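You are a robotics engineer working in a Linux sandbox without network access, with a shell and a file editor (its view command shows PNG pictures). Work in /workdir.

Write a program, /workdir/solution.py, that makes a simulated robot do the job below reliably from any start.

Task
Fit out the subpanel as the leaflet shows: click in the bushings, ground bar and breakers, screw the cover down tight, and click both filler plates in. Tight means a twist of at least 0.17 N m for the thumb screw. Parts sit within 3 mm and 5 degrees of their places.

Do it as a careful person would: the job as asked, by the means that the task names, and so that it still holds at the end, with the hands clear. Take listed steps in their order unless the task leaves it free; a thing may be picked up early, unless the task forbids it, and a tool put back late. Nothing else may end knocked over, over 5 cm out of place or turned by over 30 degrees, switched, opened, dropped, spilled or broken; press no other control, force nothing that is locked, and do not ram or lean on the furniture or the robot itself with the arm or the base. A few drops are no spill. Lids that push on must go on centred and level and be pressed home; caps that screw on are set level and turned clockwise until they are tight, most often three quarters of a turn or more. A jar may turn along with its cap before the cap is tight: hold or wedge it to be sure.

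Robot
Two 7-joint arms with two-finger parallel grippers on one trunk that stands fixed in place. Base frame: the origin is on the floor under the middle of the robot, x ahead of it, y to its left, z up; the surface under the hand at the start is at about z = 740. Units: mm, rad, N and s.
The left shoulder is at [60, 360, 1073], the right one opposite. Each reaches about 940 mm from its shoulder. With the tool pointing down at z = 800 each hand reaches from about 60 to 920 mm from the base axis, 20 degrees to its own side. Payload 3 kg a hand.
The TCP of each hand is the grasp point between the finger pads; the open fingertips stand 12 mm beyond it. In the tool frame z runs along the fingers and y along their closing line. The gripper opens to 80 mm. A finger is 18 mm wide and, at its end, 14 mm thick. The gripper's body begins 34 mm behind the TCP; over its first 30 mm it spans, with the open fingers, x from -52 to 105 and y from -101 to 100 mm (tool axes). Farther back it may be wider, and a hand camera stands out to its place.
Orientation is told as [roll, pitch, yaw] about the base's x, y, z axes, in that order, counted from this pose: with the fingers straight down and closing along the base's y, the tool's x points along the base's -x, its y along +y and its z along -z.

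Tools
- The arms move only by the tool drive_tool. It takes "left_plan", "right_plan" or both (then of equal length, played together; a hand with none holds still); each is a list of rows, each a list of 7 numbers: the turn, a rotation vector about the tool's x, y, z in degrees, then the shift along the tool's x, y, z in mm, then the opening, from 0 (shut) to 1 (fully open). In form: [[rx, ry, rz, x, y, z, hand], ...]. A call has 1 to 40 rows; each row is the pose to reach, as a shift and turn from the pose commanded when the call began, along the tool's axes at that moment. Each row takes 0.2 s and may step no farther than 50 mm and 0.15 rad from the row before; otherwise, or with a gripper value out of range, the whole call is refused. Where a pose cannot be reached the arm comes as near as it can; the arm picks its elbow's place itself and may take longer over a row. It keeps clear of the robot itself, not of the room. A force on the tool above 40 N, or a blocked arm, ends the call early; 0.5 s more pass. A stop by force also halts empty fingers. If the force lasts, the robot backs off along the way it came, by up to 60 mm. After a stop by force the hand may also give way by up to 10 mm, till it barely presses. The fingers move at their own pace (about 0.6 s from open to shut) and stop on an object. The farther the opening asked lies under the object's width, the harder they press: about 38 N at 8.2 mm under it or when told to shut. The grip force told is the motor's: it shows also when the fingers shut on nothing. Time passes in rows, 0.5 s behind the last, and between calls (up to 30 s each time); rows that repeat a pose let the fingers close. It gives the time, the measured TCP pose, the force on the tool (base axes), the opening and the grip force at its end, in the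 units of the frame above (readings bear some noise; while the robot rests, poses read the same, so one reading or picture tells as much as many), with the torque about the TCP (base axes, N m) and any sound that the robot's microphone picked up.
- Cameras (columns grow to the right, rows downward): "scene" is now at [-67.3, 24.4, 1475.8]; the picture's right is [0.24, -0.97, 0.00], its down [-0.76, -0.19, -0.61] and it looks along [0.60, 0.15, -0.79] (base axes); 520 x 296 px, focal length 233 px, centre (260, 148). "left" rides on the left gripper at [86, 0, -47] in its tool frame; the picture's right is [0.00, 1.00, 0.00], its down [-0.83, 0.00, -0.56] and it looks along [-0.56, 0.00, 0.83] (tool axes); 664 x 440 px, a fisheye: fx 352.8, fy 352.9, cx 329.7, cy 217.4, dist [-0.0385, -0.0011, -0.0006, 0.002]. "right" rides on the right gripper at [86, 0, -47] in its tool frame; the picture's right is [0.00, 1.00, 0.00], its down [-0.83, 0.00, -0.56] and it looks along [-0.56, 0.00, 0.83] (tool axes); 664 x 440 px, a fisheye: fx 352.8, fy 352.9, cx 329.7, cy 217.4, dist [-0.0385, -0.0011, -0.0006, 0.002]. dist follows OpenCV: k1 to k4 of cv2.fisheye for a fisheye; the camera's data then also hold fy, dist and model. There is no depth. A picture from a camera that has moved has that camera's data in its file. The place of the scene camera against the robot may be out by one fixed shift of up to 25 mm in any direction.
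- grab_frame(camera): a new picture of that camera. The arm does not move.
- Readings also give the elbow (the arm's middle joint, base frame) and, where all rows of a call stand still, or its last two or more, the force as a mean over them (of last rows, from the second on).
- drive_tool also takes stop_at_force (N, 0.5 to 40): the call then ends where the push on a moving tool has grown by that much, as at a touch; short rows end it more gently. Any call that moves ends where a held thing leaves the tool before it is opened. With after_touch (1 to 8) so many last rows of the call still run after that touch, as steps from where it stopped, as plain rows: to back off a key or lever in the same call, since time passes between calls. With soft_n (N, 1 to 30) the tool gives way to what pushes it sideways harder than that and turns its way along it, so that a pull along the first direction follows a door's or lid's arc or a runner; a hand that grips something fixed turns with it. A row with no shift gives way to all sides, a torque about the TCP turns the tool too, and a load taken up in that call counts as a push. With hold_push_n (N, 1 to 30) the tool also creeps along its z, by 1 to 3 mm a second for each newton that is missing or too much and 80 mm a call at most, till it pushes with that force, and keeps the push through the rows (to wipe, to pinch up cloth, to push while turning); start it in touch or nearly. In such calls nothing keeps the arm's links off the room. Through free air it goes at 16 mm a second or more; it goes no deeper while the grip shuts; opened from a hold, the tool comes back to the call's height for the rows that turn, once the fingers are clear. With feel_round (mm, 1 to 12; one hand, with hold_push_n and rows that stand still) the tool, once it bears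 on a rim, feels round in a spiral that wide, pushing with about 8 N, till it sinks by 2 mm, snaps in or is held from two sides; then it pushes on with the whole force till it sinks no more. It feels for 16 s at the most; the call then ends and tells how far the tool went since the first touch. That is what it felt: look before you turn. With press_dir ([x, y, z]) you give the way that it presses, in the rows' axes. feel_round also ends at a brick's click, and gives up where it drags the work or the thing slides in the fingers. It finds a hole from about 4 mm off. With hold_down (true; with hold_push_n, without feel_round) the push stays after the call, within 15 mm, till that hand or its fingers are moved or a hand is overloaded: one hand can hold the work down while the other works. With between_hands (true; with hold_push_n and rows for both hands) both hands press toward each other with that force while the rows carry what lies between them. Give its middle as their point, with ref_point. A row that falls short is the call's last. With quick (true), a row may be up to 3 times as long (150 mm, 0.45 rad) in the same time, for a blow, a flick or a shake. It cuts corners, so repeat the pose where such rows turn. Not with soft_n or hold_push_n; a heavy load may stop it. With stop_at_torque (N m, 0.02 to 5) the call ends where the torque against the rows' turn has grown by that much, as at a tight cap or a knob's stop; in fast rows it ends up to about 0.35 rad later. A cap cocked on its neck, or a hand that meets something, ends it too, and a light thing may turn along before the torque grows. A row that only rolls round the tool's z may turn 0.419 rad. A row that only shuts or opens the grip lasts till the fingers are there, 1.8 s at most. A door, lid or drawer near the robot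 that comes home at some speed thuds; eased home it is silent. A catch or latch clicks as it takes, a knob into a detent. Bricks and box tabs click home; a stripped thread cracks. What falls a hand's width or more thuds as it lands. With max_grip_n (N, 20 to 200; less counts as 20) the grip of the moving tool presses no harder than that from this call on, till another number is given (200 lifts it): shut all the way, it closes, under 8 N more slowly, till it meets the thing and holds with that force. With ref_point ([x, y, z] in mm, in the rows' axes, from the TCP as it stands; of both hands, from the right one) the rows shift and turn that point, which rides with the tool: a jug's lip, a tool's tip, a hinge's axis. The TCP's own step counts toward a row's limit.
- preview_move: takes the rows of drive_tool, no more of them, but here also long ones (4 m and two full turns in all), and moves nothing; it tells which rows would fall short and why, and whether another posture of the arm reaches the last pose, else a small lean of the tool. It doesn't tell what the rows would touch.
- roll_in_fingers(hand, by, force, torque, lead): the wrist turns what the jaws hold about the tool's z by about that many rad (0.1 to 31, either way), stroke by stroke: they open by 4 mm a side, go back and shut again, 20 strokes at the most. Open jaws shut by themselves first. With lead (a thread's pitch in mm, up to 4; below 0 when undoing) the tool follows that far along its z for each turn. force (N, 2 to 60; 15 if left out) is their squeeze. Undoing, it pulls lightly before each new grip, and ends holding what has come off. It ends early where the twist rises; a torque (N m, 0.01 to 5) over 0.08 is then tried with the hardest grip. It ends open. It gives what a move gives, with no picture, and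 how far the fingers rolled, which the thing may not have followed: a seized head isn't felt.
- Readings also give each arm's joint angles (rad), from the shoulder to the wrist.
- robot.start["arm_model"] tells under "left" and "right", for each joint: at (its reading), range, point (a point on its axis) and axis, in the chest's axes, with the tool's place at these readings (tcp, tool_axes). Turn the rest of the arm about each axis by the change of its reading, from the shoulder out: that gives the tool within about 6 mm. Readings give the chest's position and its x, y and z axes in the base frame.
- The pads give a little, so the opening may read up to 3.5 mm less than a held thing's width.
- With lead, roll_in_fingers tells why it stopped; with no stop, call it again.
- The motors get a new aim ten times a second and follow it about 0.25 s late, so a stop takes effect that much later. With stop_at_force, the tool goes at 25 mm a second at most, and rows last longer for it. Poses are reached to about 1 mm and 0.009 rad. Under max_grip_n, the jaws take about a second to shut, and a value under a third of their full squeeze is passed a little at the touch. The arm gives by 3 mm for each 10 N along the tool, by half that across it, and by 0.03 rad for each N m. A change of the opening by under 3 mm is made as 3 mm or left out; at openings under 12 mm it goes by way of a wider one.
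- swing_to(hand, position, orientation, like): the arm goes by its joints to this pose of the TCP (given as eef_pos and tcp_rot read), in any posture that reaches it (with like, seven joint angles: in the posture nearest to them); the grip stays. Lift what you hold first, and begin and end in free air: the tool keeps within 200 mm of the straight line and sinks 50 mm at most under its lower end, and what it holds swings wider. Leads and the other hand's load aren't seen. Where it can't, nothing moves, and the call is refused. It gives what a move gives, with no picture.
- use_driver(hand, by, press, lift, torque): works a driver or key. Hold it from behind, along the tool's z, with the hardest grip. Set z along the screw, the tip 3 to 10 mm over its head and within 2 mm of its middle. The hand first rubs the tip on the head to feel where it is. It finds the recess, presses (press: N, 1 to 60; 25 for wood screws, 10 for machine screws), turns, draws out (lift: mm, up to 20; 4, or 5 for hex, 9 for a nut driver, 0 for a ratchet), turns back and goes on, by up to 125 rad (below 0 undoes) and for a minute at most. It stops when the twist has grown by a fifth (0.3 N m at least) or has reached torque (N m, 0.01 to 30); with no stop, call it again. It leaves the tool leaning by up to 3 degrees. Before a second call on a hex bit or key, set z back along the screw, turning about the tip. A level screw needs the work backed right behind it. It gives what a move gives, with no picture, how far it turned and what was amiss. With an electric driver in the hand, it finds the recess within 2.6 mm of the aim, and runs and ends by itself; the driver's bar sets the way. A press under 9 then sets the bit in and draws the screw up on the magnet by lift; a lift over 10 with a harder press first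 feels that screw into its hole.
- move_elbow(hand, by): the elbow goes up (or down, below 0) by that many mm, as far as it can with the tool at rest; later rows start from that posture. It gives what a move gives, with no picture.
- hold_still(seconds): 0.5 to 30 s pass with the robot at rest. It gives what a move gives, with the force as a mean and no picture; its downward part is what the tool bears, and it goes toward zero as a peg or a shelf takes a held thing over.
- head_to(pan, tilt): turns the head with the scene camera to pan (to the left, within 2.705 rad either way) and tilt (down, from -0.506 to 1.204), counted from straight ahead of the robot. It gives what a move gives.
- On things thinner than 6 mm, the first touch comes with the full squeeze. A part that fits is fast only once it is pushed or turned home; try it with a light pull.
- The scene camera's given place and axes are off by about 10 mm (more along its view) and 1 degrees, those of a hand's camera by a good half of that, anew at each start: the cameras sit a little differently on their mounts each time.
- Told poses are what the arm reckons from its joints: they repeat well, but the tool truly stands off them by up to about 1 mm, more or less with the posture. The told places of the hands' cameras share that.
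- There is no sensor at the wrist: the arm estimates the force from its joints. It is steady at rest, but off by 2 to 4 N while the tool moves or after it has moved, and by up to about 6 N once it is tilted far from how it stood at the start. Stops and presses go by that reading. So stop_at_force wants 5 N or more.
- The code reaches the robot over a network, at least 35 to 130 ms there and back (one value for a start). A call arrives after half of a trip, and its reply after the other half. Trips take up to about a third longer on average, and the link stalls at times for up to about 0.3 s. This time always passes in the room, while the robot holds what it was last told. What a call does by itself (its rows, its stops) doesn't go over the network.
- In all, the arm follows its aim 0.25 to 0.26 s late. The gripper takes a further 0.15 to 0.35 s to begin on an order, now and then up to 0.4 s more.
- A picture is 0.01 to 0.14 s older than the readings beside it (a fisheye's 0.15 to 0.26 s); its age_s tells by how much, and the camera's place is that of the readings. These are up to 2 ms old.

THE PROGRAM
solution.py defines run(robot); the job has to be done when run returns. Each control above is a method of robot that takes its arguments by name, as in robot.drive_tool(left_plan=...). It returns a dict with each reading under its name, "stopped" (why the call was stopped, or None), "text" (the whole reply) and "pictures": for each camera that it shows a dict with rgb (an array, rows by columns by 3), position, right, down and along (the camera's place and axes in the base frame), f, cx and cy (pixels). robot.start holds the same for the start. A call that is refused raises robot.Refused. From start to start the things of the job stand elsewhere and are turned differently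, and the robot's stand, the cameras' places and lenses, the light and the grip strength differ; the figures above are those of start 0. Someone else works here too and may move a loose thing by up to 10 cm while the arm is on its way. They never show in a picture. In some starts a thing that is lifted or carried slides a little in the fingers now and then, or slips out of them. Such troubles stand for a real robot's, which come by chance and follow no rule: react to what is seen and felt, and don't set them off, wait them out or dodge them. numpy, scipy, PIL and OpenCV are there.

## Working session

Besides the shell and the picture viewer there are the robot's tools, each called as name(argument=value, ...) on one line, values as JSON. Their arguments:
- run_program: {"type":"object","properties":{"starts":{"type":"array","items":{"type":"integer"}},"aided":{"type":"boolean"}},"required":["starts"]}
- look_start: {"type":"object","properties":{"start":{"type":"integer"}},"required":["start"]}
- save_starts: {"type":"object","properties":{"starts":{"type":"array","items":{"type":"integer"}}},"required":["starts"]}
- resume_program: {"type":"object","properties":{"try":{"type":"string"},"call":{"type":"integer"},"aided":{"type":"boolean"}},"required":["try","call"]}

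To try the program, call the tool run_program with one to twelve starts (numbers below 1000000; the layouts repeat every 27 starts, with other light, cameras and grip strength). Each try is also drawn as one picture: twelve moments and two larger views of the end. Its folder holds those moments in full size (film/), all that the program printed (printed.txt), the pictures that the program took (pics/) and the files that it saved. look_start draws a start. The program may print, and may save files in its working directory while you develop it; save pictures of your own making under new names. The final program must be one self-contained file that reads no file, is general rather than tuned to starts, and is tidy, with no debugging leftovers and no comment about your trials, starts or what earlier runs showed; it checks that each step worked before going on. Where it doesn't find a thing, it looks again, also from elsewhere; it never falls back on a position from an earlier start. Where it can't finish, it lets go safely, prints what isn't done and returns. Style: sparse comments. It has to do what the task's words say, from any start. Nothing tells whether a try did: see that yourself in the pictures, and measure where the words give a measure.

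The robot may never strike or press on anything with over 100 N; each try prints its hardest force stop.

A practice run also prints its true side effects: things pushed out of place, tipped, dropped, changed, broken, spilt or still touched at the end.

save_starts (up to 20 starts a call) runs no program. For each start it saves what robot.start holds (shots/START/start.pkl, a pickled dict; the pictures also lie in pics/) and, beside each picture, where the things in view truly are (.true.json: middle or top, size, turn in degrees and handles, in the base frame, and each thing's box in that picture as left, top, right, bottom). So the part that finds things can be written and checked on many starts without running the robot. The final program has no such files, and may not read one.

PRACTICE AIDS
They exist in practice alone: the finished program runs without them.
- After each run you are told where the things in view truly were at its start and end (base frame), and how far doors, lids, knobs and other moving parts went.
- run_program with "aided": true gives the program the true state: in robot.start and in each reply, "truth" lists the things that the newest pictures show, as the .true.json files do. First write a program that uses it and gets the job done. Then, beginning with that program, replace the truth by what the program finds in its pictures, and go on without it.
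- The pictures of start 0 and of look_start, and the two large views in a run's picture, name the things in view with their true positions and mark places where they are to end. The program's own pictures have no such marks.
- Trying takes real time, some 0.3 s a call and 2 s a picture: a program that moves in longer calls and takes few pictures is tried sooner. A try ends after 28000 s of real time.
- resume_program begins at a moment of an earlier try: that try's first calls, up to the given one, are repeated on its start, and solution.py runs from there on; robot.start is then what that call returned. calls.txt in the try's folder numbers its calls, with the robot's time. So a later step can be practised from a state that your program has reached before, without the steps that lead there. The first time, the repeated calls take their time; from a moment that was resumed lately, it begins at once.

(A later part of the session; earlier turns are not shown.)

```bash
cd /workdir && sed -n 1,400p src/f_plan.py
```

```text
# ---------------------------------------------------------------- grasps and seats

HOVER = 125.0
PLAY = 9.0
FAR = 850.0     # from a shoulder; what is pushed farther may be lost
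RANDOM = np.random.default_rng(0)
HAND_POINTS = np.vstack([solid.skin(9 if solid is not HAND[-1] else 16) for solid in HAND])
HAND_CORNERS = np.vstack([solid.corners for solid in HAND[:3]])
BALL_POINTS = unit([p for p in itertools.product((-1, 0, 1), (-1, 0, 1), (-1, 0)) if any(p)])


@functools.lru_cache(None)
def finger_points(gap):
    return np.vstack([solid.skin(4.5) for solid in finger_solids(gap)])


def from_above(tips, x=0.0, y=0.0, flip=0):
    """The tool pointing down on a part and closing along its y, with the fingertips at that height."""
    return shift(x, y, tips + 12) @ turn(Z, flip * np.pi) @ pose(DOWN)


# The grasps that leave room for the fingers at each part's seat, with the width that they hold.
FITTING = {
    NARROW: [(from_above(41.7, 2, flip=flip), 42) for flip in (0, 1)],
    WIDE: [(from_above(41.7, flip=flip), 42) for flip in (0, 1)],
    BUSHING: [(from_above(18), 27.4)],
    BAR: [(from_above(8, x), 10) for x in (0, -8, 8)],
    SCREW: [(from_above(19.5), 24)],
    FILLER: [(from_above(8.3, 2.5, flip=flip), 24) for flip in (0, 1)],
    COVER: [(from_above(21.3, y=-45, flip=flip), 14) for flip in (0, 1)],
}
# The grasps by which a second hand may take a part over.
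TAKING = {**FITTING, COVER: [], SCREW: [(from_above(17), 24)], BUSHING: [(from_above(12), 27.4)],
          BAR: [(from_above(4, x), 10) for x in (-15, 15, -30, 30, -42, 42)]}


@functools.lru_cache(None)
def grasps(shape):
    """Tool poses in the shape's frame, with their widths, their costs, and a number shared by similar ones."""
    pad = np.array(list(itertools.product(np.arange(-8, 9, 2), [0], np.arange(-5, 12, 2))), np.float32)
    offsets = np.array([shift(-x, 0, -z) for x in (-6, -3, 0, 3, 6) for z in (-1, 2, 4, 6, 8, 10, 12.5)])
    rows = [(T, width, 0.1 * k, -1 - k) for k, (T, width) in enumerate(FITTING[shape])]
    ways = itertools.product(shape.pinches, (0,) if shape.round else (0, np.pi), np.arange(0, 360, 7.5) * DEG)
    for kind, ((centre, line, width), flip, angle) in enumerate(ways):
        across = np.roll(line, 1)
        poses = pose(np.c_[np.cross(line, across), line, across], centre) @ turn(Z, flip) @ turn(Y, angle) @ offsets
        touch = np.array([shape.depth(apply(poses, pad + side * (width / 2 - 0.5) * Y)) < 0 for side in (1, -1)])
        for T, sides in zip(poses, touch.transpose(1, 0, 2)):
            if sides.sum(1).min() >= 6 and sides.sum() >= 20:
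                contact = np.vstack([pad[side] for side in sides]).mean(0)
                lever = (apply(inv(T), shape.middle) - contact) * (1, 0, 1)
                cost = 40 / sides.sum() + 0.02 * np.linalg.norm(lever) + 0.03 * np.linalg.norm(contact - 3 * Z)
                cost += 0.4 * shape.round * np.clip(np.abs(pad[sides[0], 0]).max() * abs(T[2, 2]) - 4, 0, 4)
                rows.append((T, width, cost, kind))
    return [np.array(column) for column in zip(*rows)]


@dataclasses.dataclass(eq=False)
class Seat:
    name: str           # of the part that goes there
    shape: Shape
    place: str
    home: np.ndarray    # the part's pose there, in the box's frame
    ways: list = (np.eye(4),)   # poses in which it may be brought in, from home
    thing: Thing = None
    done: bool = False
    tries: int = 0      # at making the thing in it fast


def seats():
    """The leaflet's steps, as groups of seats that may be filled in any order."""
    spins = [turn(Z, a * DEG) for a in (90, -90, 80, -80, 100, -100)]
    bushings = [Seat(BUSHING.name, BUSHING, f"hole {k + 1}", shift(x, y, 4.5), spins)
                for k, (x, y) in enumerate(KNOCKOUTS)]
    bar = Seat(BAR.name, BAR, "its clips", shift(0, -75, 11), list(shift(0, -1, 0) @ turn(X, -12 * DEG) @ BAR.alike))
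    breakers = [Seat(f"{colour} {shape.name}", shape, f"slot {slots[0] + 1}", shift(SLOTS[list(slots)].mean(), 0, 26))
                for colour, shape, slots in BREAKERS]
    cover = Seat(COVER.name, COVER, "the box", shift(0, 0, 61))
    screws = [Seat(SCREW.name, SCREW, f"corner {k + 1}", shift(x, y, 58), list(shift(0, 0, 4) @ SCREW.alike))
              for k, (x, y) in enumerate(CORNERS)]
    fillers = [Seat(FILLER.name, FILLER, f"slot {k + 1}", shift(SLOTS[k], 0, 65.5)) for k in (10, 11)]
    return [bushings, *([seat] for seat in (bar, *breakers, cover)), screws, *([seat] for seat in fillers)]


# ---------------------------------------------------------------- planning

@dataclasses.dataclass(eq=False)
class Stop:
    """A tool pose for an arm, with the pose and posture from which it is approached, and the thing in hand."""
    arm: object
    T: np.ndarray
    before: np.ndarray
    q: np.ndarray
    cost: float
    hold: np.ndarray = None     # the thing's pose in the tool's frame
    width: float = 0.0
    opening: float = 0.0        # of the fingers, when clear of the thing
    seat: Seat = None
    end: np.ndarray = None      # of a push


def awkwardness(poses):
    return 1.2 * np.arccos((-poses[..., 2, 2]).clip(-1, 1)) ** 2


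def in_chunks(order, size, most):
    return [order[k:k + size] for k in range(0, min(len(order), most), size)]


def hands_apart(A, gap_a, B, gap_b):
    """How much two hands have to spare beyond a safe distance."""
    spare = np.inf
    for (T, gap), (U, other_gap) in (((A, gap_a), (B, gap_b)), ((B, gap_b), (A, gap_a))):
        fingers, body = (apply(inv(U) @ T, points) for points in (finger_points(gap), HAND_POINTS))
        for points, solids, safe in ((fingers, finger_solids(other_gap), 2.5), (fingers, HAND, 6), (body, HAND, 8)):
            spare = min(spare, min(solid.depth(points).min() for solid in solids) - safe)
    return spare


def arms_apart(arm, q, other, other_q):
    """The gap between two arms, for postures of the first."""
    def balls(kinematics, postures):
        centres, radii = kinematics.balls(postures)
        hand = apply(kinematics.forward(postures)[0], [(0, -65, -70), (0, 65, -70), (85, 0, -65), (0, 0, -15)])
        return np.concatenate([centres, hand], axis=1), np.r_[radii, 55, 55, 30, 35]
    (a, ra), (b, rb) = balls(arm.kinematics, q), balls(other.kinematics, np.atleast_2d(other_q))
    gaps = np.linalg.norm(a[:, :, None] - b[:, None], axis=3) - ra[:, None] - rb
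    return gaps[:, :-4].min((1, 2)), gaps.min((1, 2))


def planar(places, spins):
    T = np.tile(np.eye(4), (len(places), 1, 1))
    T[:, :2, :2] = np.moveaxis([[spins.real, -spins.imag], [spins.imag, spins.real]], 2, 0)
    T[:, :2, 3] = np.c_[places.real, places.imag]
    return T


class Field:
    """How far each cell of a grid lies outside a region, and which way leads out."""

    def __init__(self, grid, mask):
        self.grid = grid
        self.distance = (ndimage.distance_transform_edt(~mask) - ndimage.distance_transform_edt(mask)) * grid.cell
        self.normal = flat(unit(np.dstack(np.gradient(ndimage.gaussian_filter(self.distance, 1.0)))))

    def deepest(self, places):
        """For each row of places: the least distance, the way out from there, and its column."""
        points = np.stack([places.real, places.imag], axis=-1)
        distances = self.grid.read(self.distance, points)
        k = np.arange(len(places)), distances.argmin(1)
        return distances[k], self.grid.read(self.normal, points[k]), k


class Slide:
    """How a thing slides on the table when fingertips push it slowly, also along a wall."""

    def __init__(self, own, height, walls, centre):
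        self.own, self.walls, self.centre = Field(own.grid, own.heights > height), walls, centre
        self.outline = flat(own.grid.points(0)[(own.heights > 0) & ~grow(own.heights > 0, -1)])[::3] - centre

    def follow(self, tips, ways, friction, support):
        """Yields the thing's places and turns, and whether it is not jammed, for each 8 mm of the strokes."""
        place, spin = np.full(len(ways), self.centre), np.ones(len(ways), complex)
        inertia = (support * np.abs(self.outline).max()) ** 2

        def give(lever, normal, depth, drag):
            force = normal * (1 + 1j * drag)
            torque = (lever.conj() * force).imag / inertia
            amount = np.clip(depth, 0, 4) / np.maximum(((force + 1j * lever * torque) * normal.conj()).real, 0.5)
            return place + amount * force, spin * np.exp(1j * amount * torque)

        for length in itertools.count(2, 2):
            points = tips + length * ways[:, None]
            for _ in range(2):
                distance, normal, k = self.own.deepest((points - place[:, None]) / spin[:, None] + self.centre)
                lever, normal = points[k] - place, -normal * spin
                stick = ((ways - 1j * lever * (lever.conj() * ways).imag / (inertia + np.abs(lever) ** 2))
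                         * normal.conj())
                place, spin = give(lever, normal, -distance,
                                   np.clip(stick.imag / np.maximum(stick.real, 1e-6), -friction, friction))
                levers = spin[:, None] * self.outline
                gap, normal, k = self.walls.deepest(place[:, None] + levers)
                place, spin = give(levers[k], normal, -gap, 0)
            if length % 8 == 0:
                yield place, spin, np.minimum(distance, gap) > -2.5


class Planner:
    """Finds grasps, places and ways for one thing among all the others."""

    def __init__(self, scene, arms, thing=None, without=(), banned=(), margin=1.0):
        self.scene, self.arms, self.thing, self.banned, self.margin = scene, arms, thing, banned, margin
        self.others = [t for t in scene.things if t is not thing and t not in without]
        self.wide = scene.fixed.on(COARSE).with_things(self.others).widened(22)

    def reliefs(self):
        relief = self.scene.fixed.on(FINE).with_things(self.others)
        return relief.widened(2 * self.margin), relief.widened(4 * self.margin), relief.widened(9)

    def crowding(self, poses, opening, own=None):
        """A cost for each tool pose that grows as the hand nears other things; infinite where it would touch."""
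        tight, safe, roomy = self.reliefs
        cost, left = np.full(len(poses), np.inf), np.arange(len(poses))
        fingers = finger_points(round(opening))
        checks = [(safe, HAND_CORNERS, 3), (tight, fingers[::7], 1.8), (safe, HAND_POINTS[::9], 3),
                  (tight, fingers, 1.8), (safe, HAND_POINTS, 3)]
        if own:
            checks[2:2] = [(own, finger_points(max(0, round(opening - 4))), 0.2), (own, fingers, 0.2),
                           (own, HAND_POINTS, 3)]
        for relief, points, least in checks:
            left = left[relief.under(poses[left], points) > least * self.margin]
        cost[left] = (np.clip(3 - roomy.under(poses[left], fingers[::2]), 0, 4) * 0.1
                      + np.clip(12 - roomy.under(poses[left], HAND_POINTS[::2]), 0, 12) * 0.06)
        return cost

    def arm_room(self, arm, q):
        centres, radii = arm.kinematics.balls(q)
        room = self.wide.clearance((centres[:, :, None] + radii[:, None, None] * BALL_POINTS).reshape(len(q), -1, 3))
        from_base = np.linalg.norm((centres[:, 3:] - arm.kinematics.points[0])[..., :2], axis=2).min(1) - 170
        from_other = np.linalg.norm((centres - arm.kinematics.points[0] * (1, -1, 1))[..., :2], axis=2) - radii - 170
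        return np.min([room, from_base, from_other.min(1), centres[:, 3:, 0].min(1) - 110], axis=0)

    def reach(self, arm, poses, before=None):
        """Postures from which these tool poses are approached, and their costs; infinite if there is none."""
        before = raised(poses, HOVER) if before is None else before
        kinematics, cost = arm.kinematics, np.full(len(poses), np.inf)
        q, ok = kinematics.solve(poses)
        for side, T in self.banned:
            if side == arm.side and len(poses):
                ok &= ((np.linalg.norm((poses - T)[:, :3, 3], axis=1) > 25)
                       | (np.linalg.norm(rotvec(inv(T) @ poses), axis=1) > 0.3))
        if ok.any():
            low = q[ok]
            q[ok], fine = kinematics.refine(before[ok], low)
            spare = np.minimum(*(np.minimum(p - kinematics.low, kinematics.high - p).min(1) for p in (low, q[ok])))
            fine &= (self.arm_room(arm, low) > 5) & (np.abs(q[ok] - low).max(1) < 0.9)
            cost[ok] = np.where(fine, 3 * np.clip(0.45 - spare, 0, 1) + np.abs(low[:, 2]) * 0.3
                                + 2 * np.clip(0.3 - np.abs(np.sin(low[:, 5])), 0, 1)
                                + 3 * np.clip(low[:, 3] - 2.6, 0, 1), np.inf)
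        return q, cost

    def hazards(self):
        """How bad it is to drop a thing over each place: it may fall into the box, or bounce off the table."""
        box = Relief(TABLE).with_things([self.scene.box]).heights > 5
        cluttered = Relief(TABLE).with_things(self.others).heights > 0
        beyond = ~self.scene.open | (TABLE.points(0)[..., 0] < 230)
        return 0.04 + sum(cv2.GaussianBlur(np.float32(weight * mask), (0, 0), spread, borderType=cv2.BORDER_REPLICATE)
                          for weight, mask, spread in ((1, grow(box, 12), 10), (1.5, beyond, 40),
                                                       (0.15, cluttered, 15)))

    def way(self, arm, goal):
        """A clear way from the arm's posture to another, as the postures to swing through, or None.
        A load is carried over bare table where that can be done."""
        kinematics, other = arm.kinematics, next(a for a in self.arms if a is not arm)
        points = [HAND_CORNERS, HAND_POINTS[::8], finger_points(round(arm.gap))[::12]]
        points = np.vstack(points + ([apply(arm.hold, arm.thing.shape.skin)] if arm.thing else []))

        def room(q):
            return np.min([self.wide.clearance(apply(kinematics.forward(q)[0], points)), self.arm_room(arm, q),
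                           arms_apart(arm, q, other, other.q)[1] - 10], axis=0)

        def moved(q, way):
            return kinematics.refine(shift(way) @ kinematics.forward(q[None])[0], q[None], 12)[0][0]

        def lifted(q, height):
            return moved(q, (-0.3 * height * (kinematics.forward(q[None])[0][0, 0, 3] > 650), 0, height))

        def postures(vias):
            return np.vstack([np.linspace(a, b, int(np.abs(b - a).max() / 0.04) + 4)
                              for a, b in itertools.pairwise([arm.q, *vias, goal])])

        def risk(vias):
            return TABLE.read(self.hazards, kinematics.forward(postures(vias))[0][:, :3, 3]).sum()

        def split(a, b):
            p = kinematics.forward(np.linspace(a, b, 13))[0][:, :3, 3]
            bent = np.linalg.norm(p - np.linspace(p[0], p[-1], 13), axis=1).max()
            if bent < 110 and p[:, 2].min() > min(p[0, 2], p[-1, 2]) - 25:
                return [b]
            return split(a, (a + b) / 2) + split((a + b) / 2, b)

        least = min(15, room(np.array([arm.q, goal])).min() - 4)
        middle = (arm.q + goal) / 2
        options = itertools.chain(
            [[]], ([lifted(middle, h)] for h in (50, 120)),
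            ([lifted(arm.q, h), lifted(goal, h)] for h in (60, 130, 220)),
            ([lifted(arm.q, 100), lifted(middle + RANDOM.normal(0, 0.3, 7), 150), lifted(goal, 100)]
             for _ in range(40)))
        if arm.thing and arm.thing.shape is not COVER and risk([]) > 4:
            detours = [[moved(arm.q + (goal - arm.q) * k / count, RANDOM.normal((0, 0, 0), (110, 110, 15)))
                        for k in range(1, count)] for count in (2, 3) * 60]
            options = itertools.chain(sorted([[], *detours], key=risk)[:30], options)
        for vias in options:
            if room(postures(vias)).min() > least:
                return [q for a, b in itertools.pairwise([arm.q, *vias, goal]) for q in split(a, b)]

    def viewpoint(self, arm, eye, target):
        """A tool pose and posture that put the arm's camera at the eye and turn it to the target."""
        along = unit(target - eye)
        right = unit(np.cross(along, Y))
        camera = pose(np.c_[right, np.cross(along, right), along], eye)
        poses = np.array([camera @ turn(Z, roll * DEG) @ turn(X, nod * DEG) @ inv(CAMERA)
                          for roll in range(0, 360, 30) for nod in (0, 12)])
        q, cost = self.reach(arm, poses, poses)
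        cost += 0.2 * np.abs(q - arm.q).sum(1) + 0.5 * awkwardness(poses)
        cost[self.wide.clearance(apply(poses, np.vstack([HAND_POINTS, finger_points(80)]))) < 25] = np.inf
        if np.isfinite(cost.min()):
            return poses[cost.argmin()], q[cost.argmin()]

    def grips(self, T, fitting=False):
        """The tool poses that come at the thing from above, and their numbers among its grasps and turns."""
        shape = self.thing.shape
        local, _, _, kinds = grasps(shape)
        turns, index = np.divmod(np.arange(shape.symmetry * len(local)), len(local))
        poses = T @ shape.alike[turns] @ local[index]
        good = ((poses[:, 2, 2] < -0.15)
                & (np.abs(poses[:, 2, 1]) < (0.45 if not shape.round or abs(T[2, 2]) > 0.9 else 0.1)))
        good &= (kinds[index] < 0) | (not fitting or shape is SCREW)
        return poses[good], index[good], turns[good]

    def own_relief(self, T):
        shape, middle = self.thing.shape, apply(T, self.thing.shape.middle)
        own = Relief(Grid(middle - shape.radius - 10, middle + shape.radius + 10, 0.5)).with_things([Thing(shape, T)])
        return own.widened(1.5, 0)

    def picks(self, T, fitting=False):
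        """Ways to take the thing up from a pose, the best first."""
        local, widths, costs, kinds = grasps(self.thing.shape)
        poses, index, turns = self.grips(T, fitting)
        cost, own = costs[index] + awkwardness(poses), self.own_relief(T)
        near = np.array([arm.kinematics.may_reach(poses) for arm in self.arms])
        cost[~near.any(0)] = np.inf
        for width in np.unique(widths):
            some = np.flatnonzero(np.isfinite(cost) & (widths[index] == width))
            cost[some] += self.crowding(poses[some], width + PLAY, own)
        picks = []
        for arm, within in zip(self.arms, near):
            order = np.argsort(cost)[:np.isfinite(cost).sum()]
            order = order[within[order]][:4000]
            groups = kinds[index[order]] * 100 + turns[order]
            rank = np.array([np.sum(groups[:k] == group) for k, group in enumerate(groups)], int)
            for chosen in (order[rank == 0][:300], order[rank > 0][::-1][:300]):
                postures, strain = self.reach(arm, poses[chosen])
                strain += 0.001 * np.clip(-arm.sign * T[1, 3], 0, None)
                picks += [Stop(arm, poses[k], raised(poses[k], HOVER), q, cost[k] + extra, inv(local[index[k]]),
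                               widths[index[k]], widths[index[k]] + PLAY)
                          for k, q, extra in zip(chosen, postures, strain) if np.isfinite(extra)]
                if np.isfinite(strain).sum() > 5:
                    break
        return sorted(picks, key=lambda pick: pick.cost)

    def to_seat(self, arm, hold, width, seats):
        """The best way to bring the held thing into one of the seats, if its hold allows that."""
        shape = self.thing.shape
        if shape is not SCREW:
            spin = shape.alike if shape.round else [np.eye(4)]
            errors = [inv(T) @ S @ inv(hold) for T, w in FITTING[shape] for S in spin if abs(w - width) < 1]
            if not any(np.linalg.norm(rotvec(E)) < 0.09 and np.all(np.abs(E[:3, 3]) < (4, 3, 2.2)) for E in errors):
                return None
        options = [(seat, self.scene.box.T @ seat.home @ T @ inv(hold)) for seat in seats for T in seat.ways]
        poses = np.array([T for _, T in options])
        postures, cost = self.reach(arm, poses)
        cost += np.array([0.02 * k for seat in seats for k in range(len(seat.ways))]) * (shape is not SCREW)
        if shape is SCREW:
            cost += self.crowding(poses, width + PLAY) + 2 * awkwardness(poses)
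        k = cost.argmin()
        if np.isfinite(cost[k]):
            return Stop(arm, poses[k], raised(poses[k], HOVER), postures[k], cost[k], hold, width, width + PLAY,
                        options[k][0])

    def direct(self, T, seats):
        """A pick from this pose that goes straight into a seat."""
        best, known = None, {}
        for pick in self.picks(T, fitting=True):
            key = (pick.arm, pick.hold.round(1).tobytes())
            if best and pick.cost > best.cost or key not in known and len(known) > 30:
                break
            if key not in known:
                known[key] = self.to_seat(pick.arm, pick.hold, pick.width, seats)
            if known[key] and (not best or pick.cost + known[key].cost < best.cost):
                best = dataclasses.replace(pick, cost=pick.cost + known[key].cost)
        return best

    def rests_for(self, hold, width, upright):
        """The ways of resting in which a hand with this hold can set the thing down, each with a cost."""
        shape, found = self.thing.shape, []
        for k, rest in enumerate(shape.rests[:1] if upright else shape.rests):
            for T in rest @ (shape.alike if shape.symmetry > 1 and abs(rest[2, 2]) < 0.9 else shape.alike[:1]):
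                T = shape.settled(T, 0)
                tool = T @ inv(hold)
                if abs(tool[2, 1]) < 0.2 and tool[2, 2] < -0.1:
                    body, tips = (apply(tool, points)[:, 2].min()
                                  for points in (HAND_CORNERS, finger_points(round(width))))
                    if body > 4 and tips > -0.5:
                        unsteady = k == 0 and shape is SCREW or k > 2
                        found.append((awkwardness(tool) + 4 / body + (k > 0) + 3 * unsteady,
```

```bash
cd /workdir && sed -n 401,730p src/f_plan.py
```

```text
                                      raised(T, max(0, 2 - tips))))
        return sorted(found, key=lambda rest: rest[0])

    def room(self):
        """How far each place on the table is from anything."""
        taken = (self.reliefs[0].on(TABLE).heights > 0) | ~self.scene.open
        taken[:35] = True
        return ndimage.distance_transform_edt(~taken) * TABLE.cell

    def spots(self):
        """Free places on the table, with a cost that favours room and nearness to both arms."""
        places = Grid((250, -560), (700, 620), 30).points(TABLE_Z).reshape(-1, 3)
        room = TABLE.read(self.room, places) - self.thing.shape.radius
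        cost = (np.linalg.norm(places[:, :2] - (390, self.scene.box.T[1, 3] / 2), axis=1) / 250
                + np.clip(70 - room, 0, 70) / 30)
        return places[room > 12], cost[room > 12]

    def to_table(self, arm, hold, width, upright=False, wanted=None, away=None):
        """A way to set the held thing down, in a pose that is wanted, or away from a place."""
        places, costs = self.spots
        if away is not None:
            distance = np.linalg.norm(places[:, :2] - away[:2], axis=1)
            costs = 0.5 * costs + 10 * (distance < 190) + (np.abs(places[:, 1] - self.scene.box.T[1, 3] / 2) < 150)
        yaws = np.array([turn(Z, a * DEG) for a in range(0, 360, 15)])
        for _, rest in self.rests_for(hold, width, upright)[:2]:
            k, j = np.divmod(np.arange(len(places) * len(yaws)), len(yaws))
            poses = (yaws @ rest @ inv(hold))[j]
            poses[:, :3, 3] += places[k]
            cost, tries = costs[k] + RANDOM.random(len(k)) * 0.4, 0
            for some in in_chunks(np.argsort(cost), 250, 3000):
                total = cost[some] + self.crowding(raised(poses[some], 0.8), width + PLAY + 6) * 2
                some, total = some[np.isfinite(total)], total[np.isfinite(total)]
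                postures, strain = self.reach(arm, poses[some])
                for n in np.argsort(total + strain)[:min(np.isfinite(strain).sum(), 6)]:
                    T, tries = poses[some[n]], tries + 1
                    if not wanted or wanted(T @ hold):
                        return Stop(arm, T, raised(T, HOVER), postures[n], total[n] + strain[n],
                                    hold, width, width + PLAY + 3)
                if tries > 15:
                    break

    def nearest_place(self, arm):
        """A way to set the held thing down as it hangs, as near as there is room."""
        load = apply(arm.hold, self.thing.shape.skin)
        lowest = min(apply(arm.T, points)[:, 2].min() - spare
                     for points, spare in ((load, 0), (finger_points(round(arm.gap)), 2.5), (HAND_CORNERS, 6)))
        ways = Grid((-400, -500), (400, 500), 20).points(TABLE_Z - lowest).reshape(-1, 3)
        closed, opening = Relief(TABLE, 99 * grow(~self.scene.open, 10)), min(arm.gap + PLAY + 6, 80)
        room = TABLE.read(self.room, ways + apply(arm.T, load).mean(0)) - self.thing.shape.radius
        for some in in_chunks(np.argsort(np.linalg.norm(ways, axis=1) + 3 * np.clip(25 - room, 0, 60)), 60, len(ways)):
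            poses = np.array([shift(way) @ arm.T for way in ways[some]])
            under = apply(poses, load) * (1, 1, 0) + TABLE_Z * Z
            poses = poses[(self.reliefs[2].clearance(under) > -1) & (closed.clearance(under) > -1)
                          & (under[..., 0].min(1) > 230)]
            poses = poses[np.isfinite(self.crowding(poses, opening))]
            for T, q, cost in zip(poses, *self.reach(arm, poses)):
                if np.isfinite(cost):
                    beneath = np.linalg.norm((T - arm.T)[:2, 3]) < 1
                    return Stop(arm, T, arm.T if beneath else raised(T, HOVER), q, cost, arm.hold, arm.width, opening)

    def above(self, poses, rolling=False):
        """The best arm and way of bringing a tool to one of these poses, or None."""
        stops = [Stop(arm, T, raised(T, HOVER), q, cost + 0.3 * np.abs(q - arm.q).sum() + rolling * abs(q[6] + 0.8))
                 for arm in self.arms for T, q, cost in zip(poses, *self.reach(arm, poses)) if np.isfinite(cost)]
        return min(stops, key=lambda stop: stop.cost, default=None)

    def takes(self, hold, width):
        """Grasps by which the other hand can take the thing over, each with a cost."""
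        shape, giver, found = self.thing.shape, inv(hold), []
        for (T, w), S in itertools.product(TAKING[shape], shape.alike[::max(1, shape.symmetry // 12)]):
            if (S @ T)[:3, 2] @ giver[:3, 2] > 0.35:
                continue
            spare = np.inf
            for back, opened in ((0, False), (0, True), (12, True), (30, True), (60, True)):
                off, more = shift(0, 0, -back), opened * (PLAY + 3)
                spare = min(spare, hands_apart(giver, round(width), S @ T @ off, round(w + more)))
                if spare > 0 and opened:
                    spare = min(spare, hands_apart(giver @ off, round(width + more), S @ T, round(w)))
                if spare <= 0:
                    break
            if spare > 0:
                found.append((2 / (1 + spare) + 0.02 * abs(T[0, 3]), S @ T, w))
        return sorted(found, key=lambda take: take[0])

    def to_hand(self, arm, hold, width):
        """Where both hands meet to pass the thing over: the giver's stop and the taker's."""
        other = next(a for a in self.arms if a is not arm)
        for _, take, taken_width in self.takes(hold, width)[:4]:
            poses = np.tile(np.eye(4), (6000, 1, 1))
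            poses[:, :3, :3] = Rotation.random(len(poses), rng=RANDOM).as_matrix()
            poses = poses @ shift(-self.thing.shape.middle)
            poses[:, :3, 3] += RANDOM.uniform((380, -100, 930), (520, 100, 1000), (len(poses), 3))
            tools = poses @ inv(hold), poses @ take
            cost = -sum(T[:, :3, 2] @ unit((0.25, -0.7 * a.sign, -0.65)) for T, a in zip(tools, (arm, other)))
            for some in in_chunks(np.argsort(cost), 150, 900):
                back = [T[some] @ shift(0, 0, -110) for T in tools]
                (q, strain), (other_q, other_strain) = (
                    self.reach(a, T[some], B) for a, T, B in zip((arm, other), tools, back))
                total = cost[some] + strain + other_strain
                for n in np.argsort(total)[:np.isfinite(total).sum()]:
                    give, grab = (T[some[n]] for T in tools)
                    there = [a.kinematics.refine(T[None], p[n:n + 1])[0]
                             for a, T, p in ((arm, give, q), (other, grab, other_q))]
                    room = min(self.wide.clearance(apply(T, HAND_POINTS)) for T in (give, grab))
                    if room > 50 and min(arms_apart(arm, there[0], other, there[1])[0],
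                                         arms_apart(other, there[1], arm, there[0])[0]) > 10:
                        return (Stop(arm, give, back[0][n], there[0][0], total[n], hold, width, width + PLAY + 3),
                                Stop(other, grab, back[1][n], other_q[n], total[n], inv(take), taken_width,
                                     taken_width + PLAY + 3))

    def turning(self, picks):
        """The picks after which the thing can be stood upright, the best first."""
        rated = [(pick.cost + rests[0][0], k)
                 for k, pick in enumerate(picks[:400] if self.thing.shape is not SCREW else ())
                 for rests in [self.rests_for(pick.hold, pick.width, True)] if rests]
        return [picks[k] for _, k in sorted(rated)]

    def passing(self, picks):
        """The picks after which the other hand can take the thing over, the best first."""
        if self.thing.shape in (NARROW, WIDE) and abs(self.thing.T[2, 1]) < 0.7 and self.thing.T[2, 2] > -0.7:
            return []
        rated = []
        for k, pick in enumerate(picks[:60]):
            rated += [(pick.cost + take[0], k) for take in self.takes(pick.hold, pick.width)[:1]]
            if len(rated) >= 8:
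                break
        return [picks[k] for _, k in sorted(rated)]

    def onward(self, arm, hold, width, seats, passed=False):
        """What to do next with the held thing, as one stop or as the two stops of a pass."""
        def promising(T):
            picks = self.picks(T)
            return (any(pick.T[2, 2] > -0.95 for pick in self.turning(picks)[:3]) or self.passing(picks)
                    or self.direct(T, seats))

        pick = Stop(arm, None, None, None, 0, hold, width)
        return (self.to_seat(arm, hold, width, seats)
                or self.turning([pick]) and self.to_table(arm, hold, width, True, lambda T: self.direct(T, seats))
                or not passed and self.passing([pick]) and self.to_hand(arm, hold, width)
                or self.to_table(arm, hold, width, wanted=promising) or self.to_table(arm, hold, width))

    def first_pick(self, seats):
        """The pick that takes the thing farthest on its way into a seat, or None."""
        picks = self.picks(self.thing.T)
        for pick in self.turning(picks)[:4]:
            if self.to_table(pick.arm, pick.hold, pick.width, True, lambda T: self.direct(T, seats)):
                return pick
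        for pick in self.passing(picks)[:3]:
            if self.to_hand(pick.arm, pick.hold, pick.width):
                return pick
        return self.moving(picks)

    def moving(self, picks):
        """The best of the picks for just putting the thing elsewhere."""
        rated = [(pick.cost + rests[0][0], k) for k, pick in enumerate(picks[:100])
                 for rests in [self.rests_for(pick.hold, pick.width, False)] if rests]
        return next((picks[k] for _, k in sorted(rated)[:5]
                     if self.to_table(picks[k].arm, picks[k].hold, picks[k].width)), None)

    # ------------------------------------------------------------ pushing

    def remoteness(self, places):
        return np.min([np.abs(places - flat(arm.kinematics.points[0])) for arm in self.arms], axis=0)

    def handy_places(self):
        """A sample of the places and turns near the thing's own from which a hand could take it."""
        thing, count = self.thing, 60000
        poses, index, _ = self.grips(thing.T)
        widths, own = grasps(thing.shape)[1][index], self.own_relief(thing.T)
        fine = [k for k in RANDOM.permutation(len(poses))[:1500] if own.clearance(apply(poses[k], HAND_CORNERS)) > 5
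                and own.clearance(apply(poses[k], finger_points(round(widths[k] + PLAY)))) > 0.2]
        k = RANDOM.choice(fine, count) if fine else np.zeros(0, int)
        places = flat(thing.middle) + RANDOM.uniform(-170, 170, (len(k), 2)) @ (1, 1j)
        spins = np.exp(2j * np.pi * RANDOM.random(len(k)))
        moves = planar(places, spins) @ shift(*-thing.middle[:2], 0)
        poses = moves @ poses[k]
        between = np.linspace(flat(thing.middle), places, 12).T
        good = self.scene.fixed.clearance(
            np.dstack([between.real, between.imag, np.full(between.shape, TABLE_Z)])[:, 2:]) > -1
        good[good] = self.reliefs[1].under(shift(0, 0, TABLE_Z) @ np.diag([1, 1, 0, 1]) @ moves[good] @ thing.T,
                                           thing.shape.skin[::4]) > -1
        good &= np.any([arm.kinematics.may_reach(poses) for arm in self.arms], axis=0)
        for width in np.unique(widths):
            some = np.flatnonzero(good & (widths[k] == width))
            good[some] = np.isfinite(self.crowding(poses[some], width + PLAY))
        good = np.flatnonzero(good)
        good = good[np.argsort(np.abs(places[good] - flat(thing.middle)))][:1500]
        good = good[np.any([np.isfinite(self.reach(arm, poses[good])[1]) for arm in self.arms], axis=0)]
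        return places[good], spins[good]

    def strokes(self, own, gap, height, count=400):
        """Random tool poses that have a fingertip right beside a relief, with the ways to push it from there."""
        field, tips = Field(own.grid, own.heights > height), finger_points(gap)[finger_points(gap)[:, 2] > 11]
        beside = RANDOM.choice(own.grid.points(0)[(field.distance > 3) & (field.distance < 26)], 15000)
        angles = RANDOM.normal(0, (10, 20, 360), (len(beside), 3))
        drawn, kept = np.c_[beside[:, :2], angles], np.zeros((0, 5))

        def poses_of(rows):
            poses = np.tile(np.eye(4), (len(rows), 1, 1))
            poses[:, :3, :3] = Rotation.from_euler("xyz", rows[:, 2:], degrees=True).as_matrix() @ DOWN
            points = apply(poses, tips)
            poses[:, :3, 3] = (np.insert(rows[:, :2], 2, TABLE_Z + height, axis=1)
                               - points[range(len(rows)), points[..., 2].argmin(1)])
            return poses, *field.deepest(flat(apply(poses, tips)))[:2]

        for _ in range(3):
            poses, distance, _ = poses_of(drawn)
            good = ((distance > 2.5) & (distance < 9)
                    & np.any([arm.kinematics.may_reach(poses) for arm in self.arms], axis=0))
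            good[good] = np.isfinite(self.crowding(poses[good], gap, own))
            kept = np.vstack([kept, drawn[good]])
            if not 0 < len(kept) < count:
                break
            drawn = RANDOM.choice(kept, 4000) + RANDOM.normal(0, (8, 8, 4, 5, 8), (4000, 5))
        if not len(kept):
            return np.zeros((0, 4, 4)), np.zeros(0)
        poses, _, normal = poses_of(RANDOM.choice(kept, count))
        return poses, -normal * np.exp(1j * RANDOM.uniform(-1.2, 1.2, count))

    def best_stroke(self, options):
        """The first of the strokes, each a cost, two tool poses and an opening, that an arm can make."""
        for some in in_chunks(sorted(options, key=lambda option: option[0]), 150, 1500):
            costs, starts, ends, gaps = (np.array(column) for column in zip(*some))
            found = []
            for arm in self.arms:
                q, strain = self.reach(arm, starts)
                there, fine = arm.kinematics.refine(ends, q)
                total = np.where(fine & (self.arm_room(arm, there) > 5), costs + strain, np.inf)
                k = total.argmin()
                found.append(Stop(arm, starts[k], raised(starts[k], HOVER), q[k], total[k],
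                                  opening=gaps[k], end=ends[k]))
            best = min(found, key=lambda stop: stop.cost)
            if np.isfinite(best.cost):
                return best

    def push(self):
        """A stroke of the fingertips that brings the thing nearer to where a hand can take it, or None."""
        thing, centre = self.thing, flat(self.thing.middle)
        places, spins = self.handy_places()
        if len(places) < 12:
            return None

        def where(place, spin):
            spin = (0.8 * thing.shape.radius * spin ** thing.shape.symmetry / thing.shape.symmetry
                    * (not thing.shape.round))
            return np.stack([place.real, place.imag, spin.real, spin.imag], axis=-1)

        handy = KDTree(where(places, spins))
        now = handy.query(where(centre, np.complex128(1)), 10)[0].mean()
        own = Relief(Grid(thing.middle - thing.shape.radius - 30,
                          thing.middle + thing.shape.radius + 30, 1)).with_things([thing])
        walls = Field(FINE, self.scene.fixed.on(FINE).with_things([self.scene.box]).heights > 0)
        rest = Field(FINE, Relief(FINE).with_things([t for t in self.others if t in self.scene.loose]).heights > 0)
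        options = []
        for gap, height in itertools.product((0, 24, 80), (3, 10.5) if thing.shape is not SCREW else (3,)):
            if height > own.heights.max() - 5:
                continue
            slide = Slide(own, height, walls, centre)
            least = min(2, rest.deepest(slide.outline[None] + centre)[0][0] - 1)
            poses, ways = self.strokes(own, gap, height)
            tips = apply(poses, finger_points(gap)[finger_points(gap)[:, 2] > -12])
            tips = np.where(tips[..., 2] < TABLE_Z + own.heights.max(), flat(tips), 0)
            going = np.ones(len(poses), bool)
            models = [slide.follow(tips, ways, *model) for model in ((0.15, 0.6), (0.8, 1.0))]
            for length, outcomes in zip(range(8, 97, 8), zip(*models)):
                ends = planar(ways * length, np.ones(len(ways))) @ poses
                going[going] = np.isfinite(self.crowding(ends[going], gap))
                for place, spin, free in outcomes:
                    going &= self.remoteness(place) < max(FAR, self.remoteness(centre) + 8)
                    going &= free & (rest.deepest(place[:, None] + spin[:, None] * slide.outline)[0] > least)
                cost = np.max([handy.query(where(place, spin), 10)[0].mean(1) for place, spin, _ in outcomes], axis=0)
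                options += [(cost[k] / 3 + 0.005 * length + awkwardness(poses[k]), poses[k], ends[k], gap)
                            for k in np.flatnonzero(going & (cost < now - 3))]
        return self.best_stroke(options)

    def neighbours(self, within):
        """The loose things near the thing, the nearest first."""
        def distance(other):
            return other.depth(apply(self.thing.T, self.thing.shape.corners)).min()

        return sorted((t for t in self.scene.loose if t is not self.thing and distance(t) < within), key=distance)

    def blockers(self, works):
        """The loose things that have to go before something works with the thing."""
        def works_without(things):
            return works(Planner(self.scene, self.arms, self.thing, things, self.banned, self.margin))

        near = self.neighbours(130)
        if not near or not works_without(near):
            return []
        for other in near[::-1]:
            if len(near) > 1 and works_without([t for t in near if t is not other]):
                near.remove(other)
        return near


def choose(scene, arms, seats, banned=(), margin=1.0):
    """The thing to handle next for these seats, its pick or push, and the thing it is to make room for, if any."""
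    def clearing(things, goal):
        for thing in things:
            if thing not in seen and len(seen) < 12:
                other = Planner(scene, arms, thing, (), banned, margin)
                pick = other.moving(other.picks(thing.T))
                if pick:
                    return thing, pick, goal
                queue.append((other, goal))
                seen.append(thing)

    planners = [Planner(scene, arms, t, (), banned, margin) for t in scene.loose if t.name == seats[0].name]
    direct = [(pick, p.thing) for p in planners for pick in [p.direct(p.thing.T, seats)] if pick]
    if direct:
        pick, thing = min(direct, key=lambda option: option[0].cost)
        return thing, pick, None
    for planner in planners:
        pick = planner.first_pick(seats)
        if pick:
            return planner.thing, pick, None
    queue, seen = [(p, p.thing) for p in planners], [p.thing for p in planners]
    for planner, goal in queue:
        remote = planner.remoteness(flat(planner.thing.middle)) > FAR - 20
        choice = clearing(planner.blockers(lambda p: p.picks(p.thing.T)) + planner.neighbours(45) * bool(remote), goal)
        push = not choice and planner.push()
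        choice = choice or push and (planner.thing, push, None) or clearing(planner.blockers(Planner.push), goal)
        if choice:
            return choice
```

```bash
cd /workdir && cat hooks.py | head -80; cat build.py; ls runs/042_start142/pics | sed -n 1,400p | grep png | tr '\n' ' ' | cut -c1-2500
```

```text
# ---- development hooks
import pickle, time, traceback, zlib, base64, os
np.set_printoptions(precision=1, suppress=True, linewidth=170)
QUIET = False; LOG = []; STATE = {'calls': 0, 'pics': 0, 'truth': [], 'time': 0}
class Proxy:
    def __init__(self, robot): self._r = robot; self.start = robot.start; self.Refused = robot.Refused
    def __getattr__(self, name):
        def call(**k):
            STATE['calls'] += 1
            try: r = getattr(self._r, name)(**k)
            except self._r.Refused as e:
                STATE['calls'] -= 1; QUIET or print('   refused', name, str(e)[:60], k.get('hand'), np.array(k.get('position', [])), np.array(k.get('like', []))); raise
            STATE['time'] = r.get('time', STATE['time']); STATE['text'] = r['text']
            if name == 'grab_frame': STATE['truth'] = r.get('truth') or []
            for l in r['text'].splitlines():
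                if 'heard' in l or 'out of reach' in l or 'stopped' in l and 'as much as was asked' not in l: print(f'      [{STATE["calls"]}] {name}', l.split('; the commanded')[0][:150], np.array(r[k['hand'] + '_eef_pos']) if 'hand' in k else '')
            return r
        return call
_look = Arm.look
def look(self):
    v = _look(self); STATE['pics'] += 1; STATE['view'] = v
    LOG.append(dict(kind='view', n=STATE['pics'], call=STATE['calls'], side=self.side, told=v.told.copy(), tool=v.tool, gap=v.gap, mount=self.mount, focal=v.focal, centre=v.centre, dist=v.dist, gains=self.gains))
    return v
Arm.look = look
def pack(t): return (t.shape.name, t.T.copy(), t.colour, t.share)
def note(self, tag, thing, T, value, E):
    txt = f'   [{STATE["calls"]}|{STATE["pics"]}] {tag} {value if not isinstance(value, float) else round(value, 2)} '
    txt += f'{E[:3, 3]} {rotvec(E) / DEG}' if tag not in ('press', 'touch', 'roll', 'twist') else f'{apply(inv(self.scene.box.T), E[:3, 3])}'
    if T is not None:
        LOG.append(dict(kind='fit', tag=tag, n=STATE['pics'], shape=thing.shape.name, T=T, before=thing.T.copy(), E=E, things=[pack(t) for t in self.scene.things if t is not thing]))
        if STATE['truth'] and tag != 'box':
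            m = apply(T, thing.shape.middle); u = min(STATE['truth'], key=lambda u: np.linalg.norm(u['centre'] - m)); txt += f' truth-est {u["centre"] - m} tilt {u["tilt"]}'
    print(txt[:230] if tag not in ('roll', 'twist') else txt)
Job.note = note
def dump(job):
    sc = job.scene; names = [[s.place + s.name for s in g if not s.done] for g in job.groups]
    return dict(box=pack(sc.box), loose=[pack(t) for t in sc.loose], fitted=[pack(t) for t in sc.fitted], fixed=sc.fixed.heights.astype(np.float16), open=np.packbits(sc.open), groups=names,
                arms=[(a.mount, a.offset, a.opening, a.gains) for a in job.arms], calls=STATE['calls'])
def restore(job, d):
    SH = {s.name: s for s in PARTS + [BOX, COVER]}; mk = lambda p: Thing(SH[p[0]], p[1], p[2], p[3]); sc = job.scene
    sc.box, sc.loose, sc.fitted = mk(d['box']), [mk(p) for p in d['loose']], [mk(p) for p in d['fitted']]
    sc.fixed = Relief(TABLE, d['fixed']); sc.open = np.unpackbits(d['open'])[:sc.open.size].reshape(TABLE.shape) > 0
    keep = sum(d['groups'], []); job.groups = [g for g in ([s for s in g if s.place + s.name in keep] for g in job.groups) if g]
    for a, (m, o, g, *w) in zip(job.arms, d['arms']): a.mount, a.offset, a.opening, a.gains = m, o, g, (w or [np.ones(3)])[0]
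    STATE['calls'] = d['calls']
class Done(BaseException): pass
_advance = Job.advance
def advance(self, group):
    LOG.append(dict(kind='state', **dump(self)))
    STATE['steps'] = STATE.get('steps', 0) + 1
    if STATE['steps'] > STEPS or group[0].shape.name == UNTIL: raise Done
    print(f'== call {STATE["calls"]} t={STATE["time"]:.0f} wall={time.time() - STATE["t0"]:.0f}', group[0].name)
    _advance(self, group)
Job.advance = advance
def wrap(name):
    f = getattr(Job, name)
    def g(self, *a, **k):
        st = [s for s in a if isinstance(s, Stop)][-1]
        print(f'  {name}', a[0].name if name in ('pick', 'push') else '', st.arm.side, st.T[:3, 3].round(), 'tilt', int(np.arccos(np.clip(-st.T[2, 2], -1, 1)) / DEG), 'w', st.width, st.seat.place if st.seat else '' if st.end is None else (st.opening, (st.end - st.T)[:3, 3]))
        return f(self, *a, **k)
    setattr(Job, name, g)
for n in ('pick', 'push', 'put_down', 'pass_over', 'install'): wrap(n)
def make_job(robot):
    STATE['t0'] = time.time(); d = None
    if RESUME and robot.start['time'] > 1:
        res = pickle.loads(zlib.decompress(base64.b64decode(RESUME))); d = res[min(res, key=lambda t: abs(t - robot.start['time']))]
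        robot.start.setdefault('arm_model', d['arm_model'])
    job = Job(Proxy(robot))
    if d: restore(job, d)
    if SKIP: job.groups = [g for g in job.groups if g[0].shape.name not in SKIP]
    return job
def main(job): job.run()
def run(robot):
    job = make_job(robot)
    try: main(job)
    except Done: pass
    except Exception: traceback.print_exc(file=__import__('sys').stdout)
    print('END call', STATE['calls'], 't', STATE['time'], 'wall', round(time.time() - STATE['t0']), 'caught', job.ear.caught, 'MB', __import__('resource').getrusage(0).ru_maxrss // 1024)
"""build.py [steps=N] [until=shape] [skip=a,b] [resume=try:call] | final"""
import sys,glob,pickle,zlib,base64
src=''.join(open(f).read() for f in sorted(glob.glob('/workdir/src/*.py')))
o=dict(a.split('=') for a in sys.argv[1:] if '=' in a)
if 'final' in sys.argv:
    src=''.join(l for l in src.splitlines(True) if not l.strip().startswith('self.note('))
else:
    res=None
    if 'resume' in o:
        res={}
        for r in o['resume'].split(','):
            t,c=r.split(':'); dr=glob.glob(f'/workdir/runs/{t}*')[0]; d=[e for e in pickle.load(open(dr+'/log.pkl','rb')) if e['kind']=='state' and e['calls']==int(c)][0]
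            d['arm_model']=pickle.load(open(f"/workdir/shots/{int(dr.split('start')[1].split('_')[0])%27}/start.pkl",'rb'))['arm_model']
            res[[float(l.split()[1]) for l in open(dr+'/calls.txt') if l.split()[0]==c][0]]=d
        res=base64.b64encode(zlib.compress(pickle.dumps(res))).decode()
    src+=open('/workdir/hooks.py').read()+f"\nSTEPS={o.get('steps',999)}; UNTIL={o.get('until')!r}; SKIP={o.get('skip','').split(',')!r}; RESUME={res!r}\n"
open('/workdir/solution.py','w').write(src); compile(src,'s','exec'); print(len(src.splitlines()),'lines')
000_left.png 000_right.png 000_scene.png 005_left.png 008_left.png 012_left.png 016_left.png 021_left.png 024_left.png 028_left.png 031_left.png 035_left.png 038_left.png 042_left.png 046_left.png 050_left.png 053_left.png 057_left.png 064_right.png 067_right.png 071_right.png 074_right.png 078_right.png 081_right.png 085_right.png 090_right.png 093_right.png 097_right.png 1000_right.png 1003_right.png 1006_right.png 1009_right.png 100_right.png 1012_right.png 1015_right.png 1018_right.png 1021_right.png 1024_right.png 1027_right.png 1030_right.png 104_right.png 108_right.png 111_right.png 115_right.png 118_right.png 123_right.png 162_left.png 196_left.png 232_right.png 253_right.png 269_left.png 272_left.png 275_left.png 279_left.png 282_left.png 285_left.png 288_left.png 291_left.png 294_left.png 298_left.png 301_left.png 304_left.png 307_left.png 312_right.png 315_right.png 319_right.png 322_right.png 325_right.png 328_right.png 331_right.png 335_right.png 338_right.png 341_right.png 344_right.png 347_right.png 350_right.png 354_right.png 357_right.png 360_right.png 363_right.png 366_right.png 369_right.png 372_right.png 376_right.png 379_right.png 382_right.png 385_right.png 388_right.png 391_right.png 394_right.png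 397_right.png 400_right.png 404_right.png 407_right.png 410_right.png 413_right.png 416_right.png 419_right.png 422_right.png 425_right.png 428_right.png 431_right.png 438_left.png 441_left.png 444_left.png 447_left.png 450_left.png 453_left.png 457_left.png 460_left.png 465_right.png 468_right.png 471_right.png 474_right.png 477_right.png 480_right.png 484_right.png 487_right.png 490_right.png 493_right.png 496_right.png 499_right.png 502_right.png 505_right.png 509_right.png 512_right.png 515_right.png 518_right.png 521_right.png 524_right.png 527_right.png 530_right.png 533_right.png 536_right.png 540_right.png 543_right.png 546_right.png 549_right.png 552_right.png 555_right.png 558_right.png 561_right.png 564_right.png 567_right.png 573_left.png 576_left.png 579_left.png 582_left.png 585_left.png 588_left.png 591_left.png 594_left.png 597_left.png 600_left.png 604_left.png 607_left.png 610_left.png 615_right.png 618_right.png 621_right.png 624_right.png 627_right.png 630_right.png 633_right.png 637_right.png 640_right.png 643_right.png 646_right.png 649_right.png 652_right.png 655_right.png 658_right.png 661_right.png 664_right.png 668_right.png 671_right.png 674_right.png 677_right.png 680_right.png 683_right.png 686_right.png 689_rig
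```

```bash
cd /workdir && awk '{printf "%s:%s:%s ", $1,$2,substr($4,1,2)} END {print ""}' runs/042_start142/calls.txt | cut -c1400-5200; cat /tmp/sl.py
```

```text
1.5:dr 123:223.7:dr 124:226.4:dr 125:227.2:dr 126:228.9:dr 127:230.5:dr 128:232.1:dr 129:233.4:dr 130:236.5:sw 131:238.4:sw 132:241.0:sw 133:244.0:sw 134:246.1:dr 135:247.1:ho 136:247.1:gr 137:248.2:dr 138:252.1:dr 139:253.1:dr 140:254.4:dr 141:256.0:dr 142:259.1:sw 143:262.1:sw 144:264.0:sw 145:265.0:dr 146:268.0:dr 147:268.8:dr 148:269.5:dr 149:270.3:dr 150:273.6:dr 151:274.3:dr 152:275.1:dr 153:276.4:dr 154:278.2:dr 155:279.1:dr 156:280.3:dr 157:282.4:dr 158:285.1:dr 159:285.9:dr 160:287.7:dr 161:289.2:dr 162:290.8:dr 163:292.1:dr 164:294.9:sw 165:296.1:dr 166:297.2:ho 167:297.2:gr 168:298.2:dr 169:302.2:dr 170:303.8:dr 171:304.9:dr 172:306.6:dr 173:309.1:sw 174:311.3:sw 175:313.0:dr 176:316.9:dr 177:317.6:dr 178:318.4:dr 179:319.1:dr 180:322.2:dr 181:322.9:dr 182:323.7:dr 183:325.0:dr 184:326.7:dr 185:327.7:dr 186:328.8:dr 187:330.9:dr 188:333.8:dr 189:334.6:dr 190:336.4:dr 191:337.9:dr 192:339.5:dr 193:340.8:dr 194:343.8:sw 195:345.7:sw 196:348.7:sw 197:351.7:sw 198:352.9:dr 199:354.0:ho 200:354.0:gr 201:355.9:dr 202:360.0:dr 203:361.9:dr 204:363.1:dr 205:364.6:dr 206:366.3:sw 207:368.5:sw 208:370.5:sw 209:371.5:sw 210:372.6:dr 211:376.0:dr 212:379.0:dr 213:380.1:dr 214:381.5:dr 215:382.7:dr 216:385.3:sw 217:386.6:dr 218:387.6:ho 219:387.6:gr 220:388.6:dr 221:392.6:dr 222:393.8:dr 223:394.9:dr 224:396.5:dr 225:398.2:sw 226:399.7:ho 227:400.7:dr 228:401.4:dr 229:404.4:sw 230:407.3:sw 231:410.2:sw 232:412.3:sw 233:413.3:ho 234:413.4:gr 235:414.9:sw 236:416.0:ho 237:416.0:gr 238:418.2:sw 239:419.2:ho 240:419.3:gr 241:421.6:sw 242:422.6:ho 243:422.6:gr 244:424.1:sw 245:425.2:ho 246:425.2:gr 247:429.7:sw 248:430.7:ho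 249:430.8:gr 250:433.9:sw 251:434.9:ho 252:435.1:gr 253:437.3:sw 254:438.3:ho 255:438.4:gr 256:439.9:sw 257:440.9:ho 258:441.0:gr 259:448.7:sw 260:449.7:ho 261:449.8:gr 262:454.0:sw 263:455.1:ho 264:455.1:gr 265:457.3:sw 266:458.4:ho 267:458.5:gr 268:460.2:sw 269:461.2:ho 270:461.2:gr 271:463.7:sw 272:465.9:sw 273:468.1:sw 274:469.1:ho 275:469.1:gr 276:471.2:sw 277:472.3:ho 278:472.3:gr 279:475.4:sw 280:476.5:ho 281:476.5:gr 282:478.6:sw 283:479.6:ho 284:479.7:gr 285:481.4:sw 286:482.4:ho 287:482.4:gr 288:490.0:sw 289:491.0:ho 290:491.1:gr 291:495.4:sw 292:496.4:ho 293:496.5:gr 294:499.5:sw 295:500.6:ho 296:500.6:gr 297:502.4:sw 298:503.5:ho 299:503.5:gr 300:513.4:sw 301:514.5:ho 302:514.5:gr 303:516.5:sw 304:517.5:ho 305:517.5:gr 306:519.9:sw 307:521.0:ho 308:521.0:gr 309:523.0:sw 310:524.0:ho 311:524.0:gr 312:525.4:sw 313:526.5:ho 314:526.5:gr 315:532.4:sw 316:533.4:ho 317:533.4:gr 318:535.4:sw 319:536.4:ho 320:536.4:gr 321:538.7:sw 322:539.8:ho 323:539.8:gr 324:541.8:sw 325:542.8:ho 326:542.9:gr 327:544.4:sw 328:545.4:ho 329:545.5:gr 330:551.3:sw 331:552.4:ho 332:552.4:gr 333:554.0:sw 334:555.0:ho 335:555.1:gr 336:556.8:sw 337:557.9:ho 338:557.9:gr 339:559.5:sw 340:560.6:ho 341:560.6:gr 342:562.0:sw 343:563.0:ho 344:563.1:gr 345:567.1:sw 346:568.1:ho 347:568.2:gr 348:569.8:sw 349:570.9:ho 350:570.9:gr 351:572.8:sw 352:573.9:ho 353:573.9:gr 354:575.5:sw 355:576.6:ho 356:576.6:gr 357:577.9:sw 358:579.0:ho 359:579.0:gr 360:585.1:sw 361:586.1:ho 362:586.2:gr 363:587.8:sw 364:588.8:ho 365:588.8:gr 366:590.5:sw 367:591.6:ho 368:591.6:gr 369:593.3:sw 370:594.4:ho 371:594.4:gr 372:595.8:sw 373:596.8:ho 374:596.9:gr 375:600.3:sw 376:601.4:ho 377:601.4:gr 378:603.1:sw 379:604.1:ho 380:604.2:gr 381:606.0:sw 382:607.1:ho 383:607.1:gr 384:609.1:sw 385:610.2:ho 386:610.2:gr 387:611.7:sw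 388:612.7:ho 389:612.8:gr 390:618.0:sw 391:620.0:sw 392:622.2:sw 393:624.2:sw 394:625.3:ho 395:625.3:gr 396:628.4:sw 397:629.4:ho 398:629.5:gr 399:630.9:sw 400:632.0:ho 401:632.0:gr 402:633.5:sw 403:634.6:ho 404:634.6:gr 405:641.6:sw 406:642.6:ho 407:642.6:gr 408:646.9:sw 409:648.0:ho 410:648.0:gr 411:650.2:sw 412:651.3:ho 413:651.3:gr 414:653.0:s
import glob,re,numpy as np
for f in sorted(glob.glob('/workdir/runs/0[2-9]*/full.txt')):
    ls=open(f).read().splitlines()
    if any('DROP' in l for l in ls): continue
    for i,l in enumerate(ls):
        if 'slipped out' in l:
            prev=[m for m in ls[:i] if m.startswith(('  pick','  install','  put_down','  pass_over'))][-1]
            why=[m for m in ls[max(0,i-3):i] if 'left the tool' in m]
            look=[m for m in ls[i:] if '] look' in m][:1]
            print(f.split('/')[3][:3],f.split('start')[1].split('/')[0],l.split('slipped')[0][4:-1][-12:],'|',prev.split()[0],why[0].split()[1] if why else '','|',re.sub(r'\s+',' ',look[0].split('look')[1])[:-11] if look else '')
```

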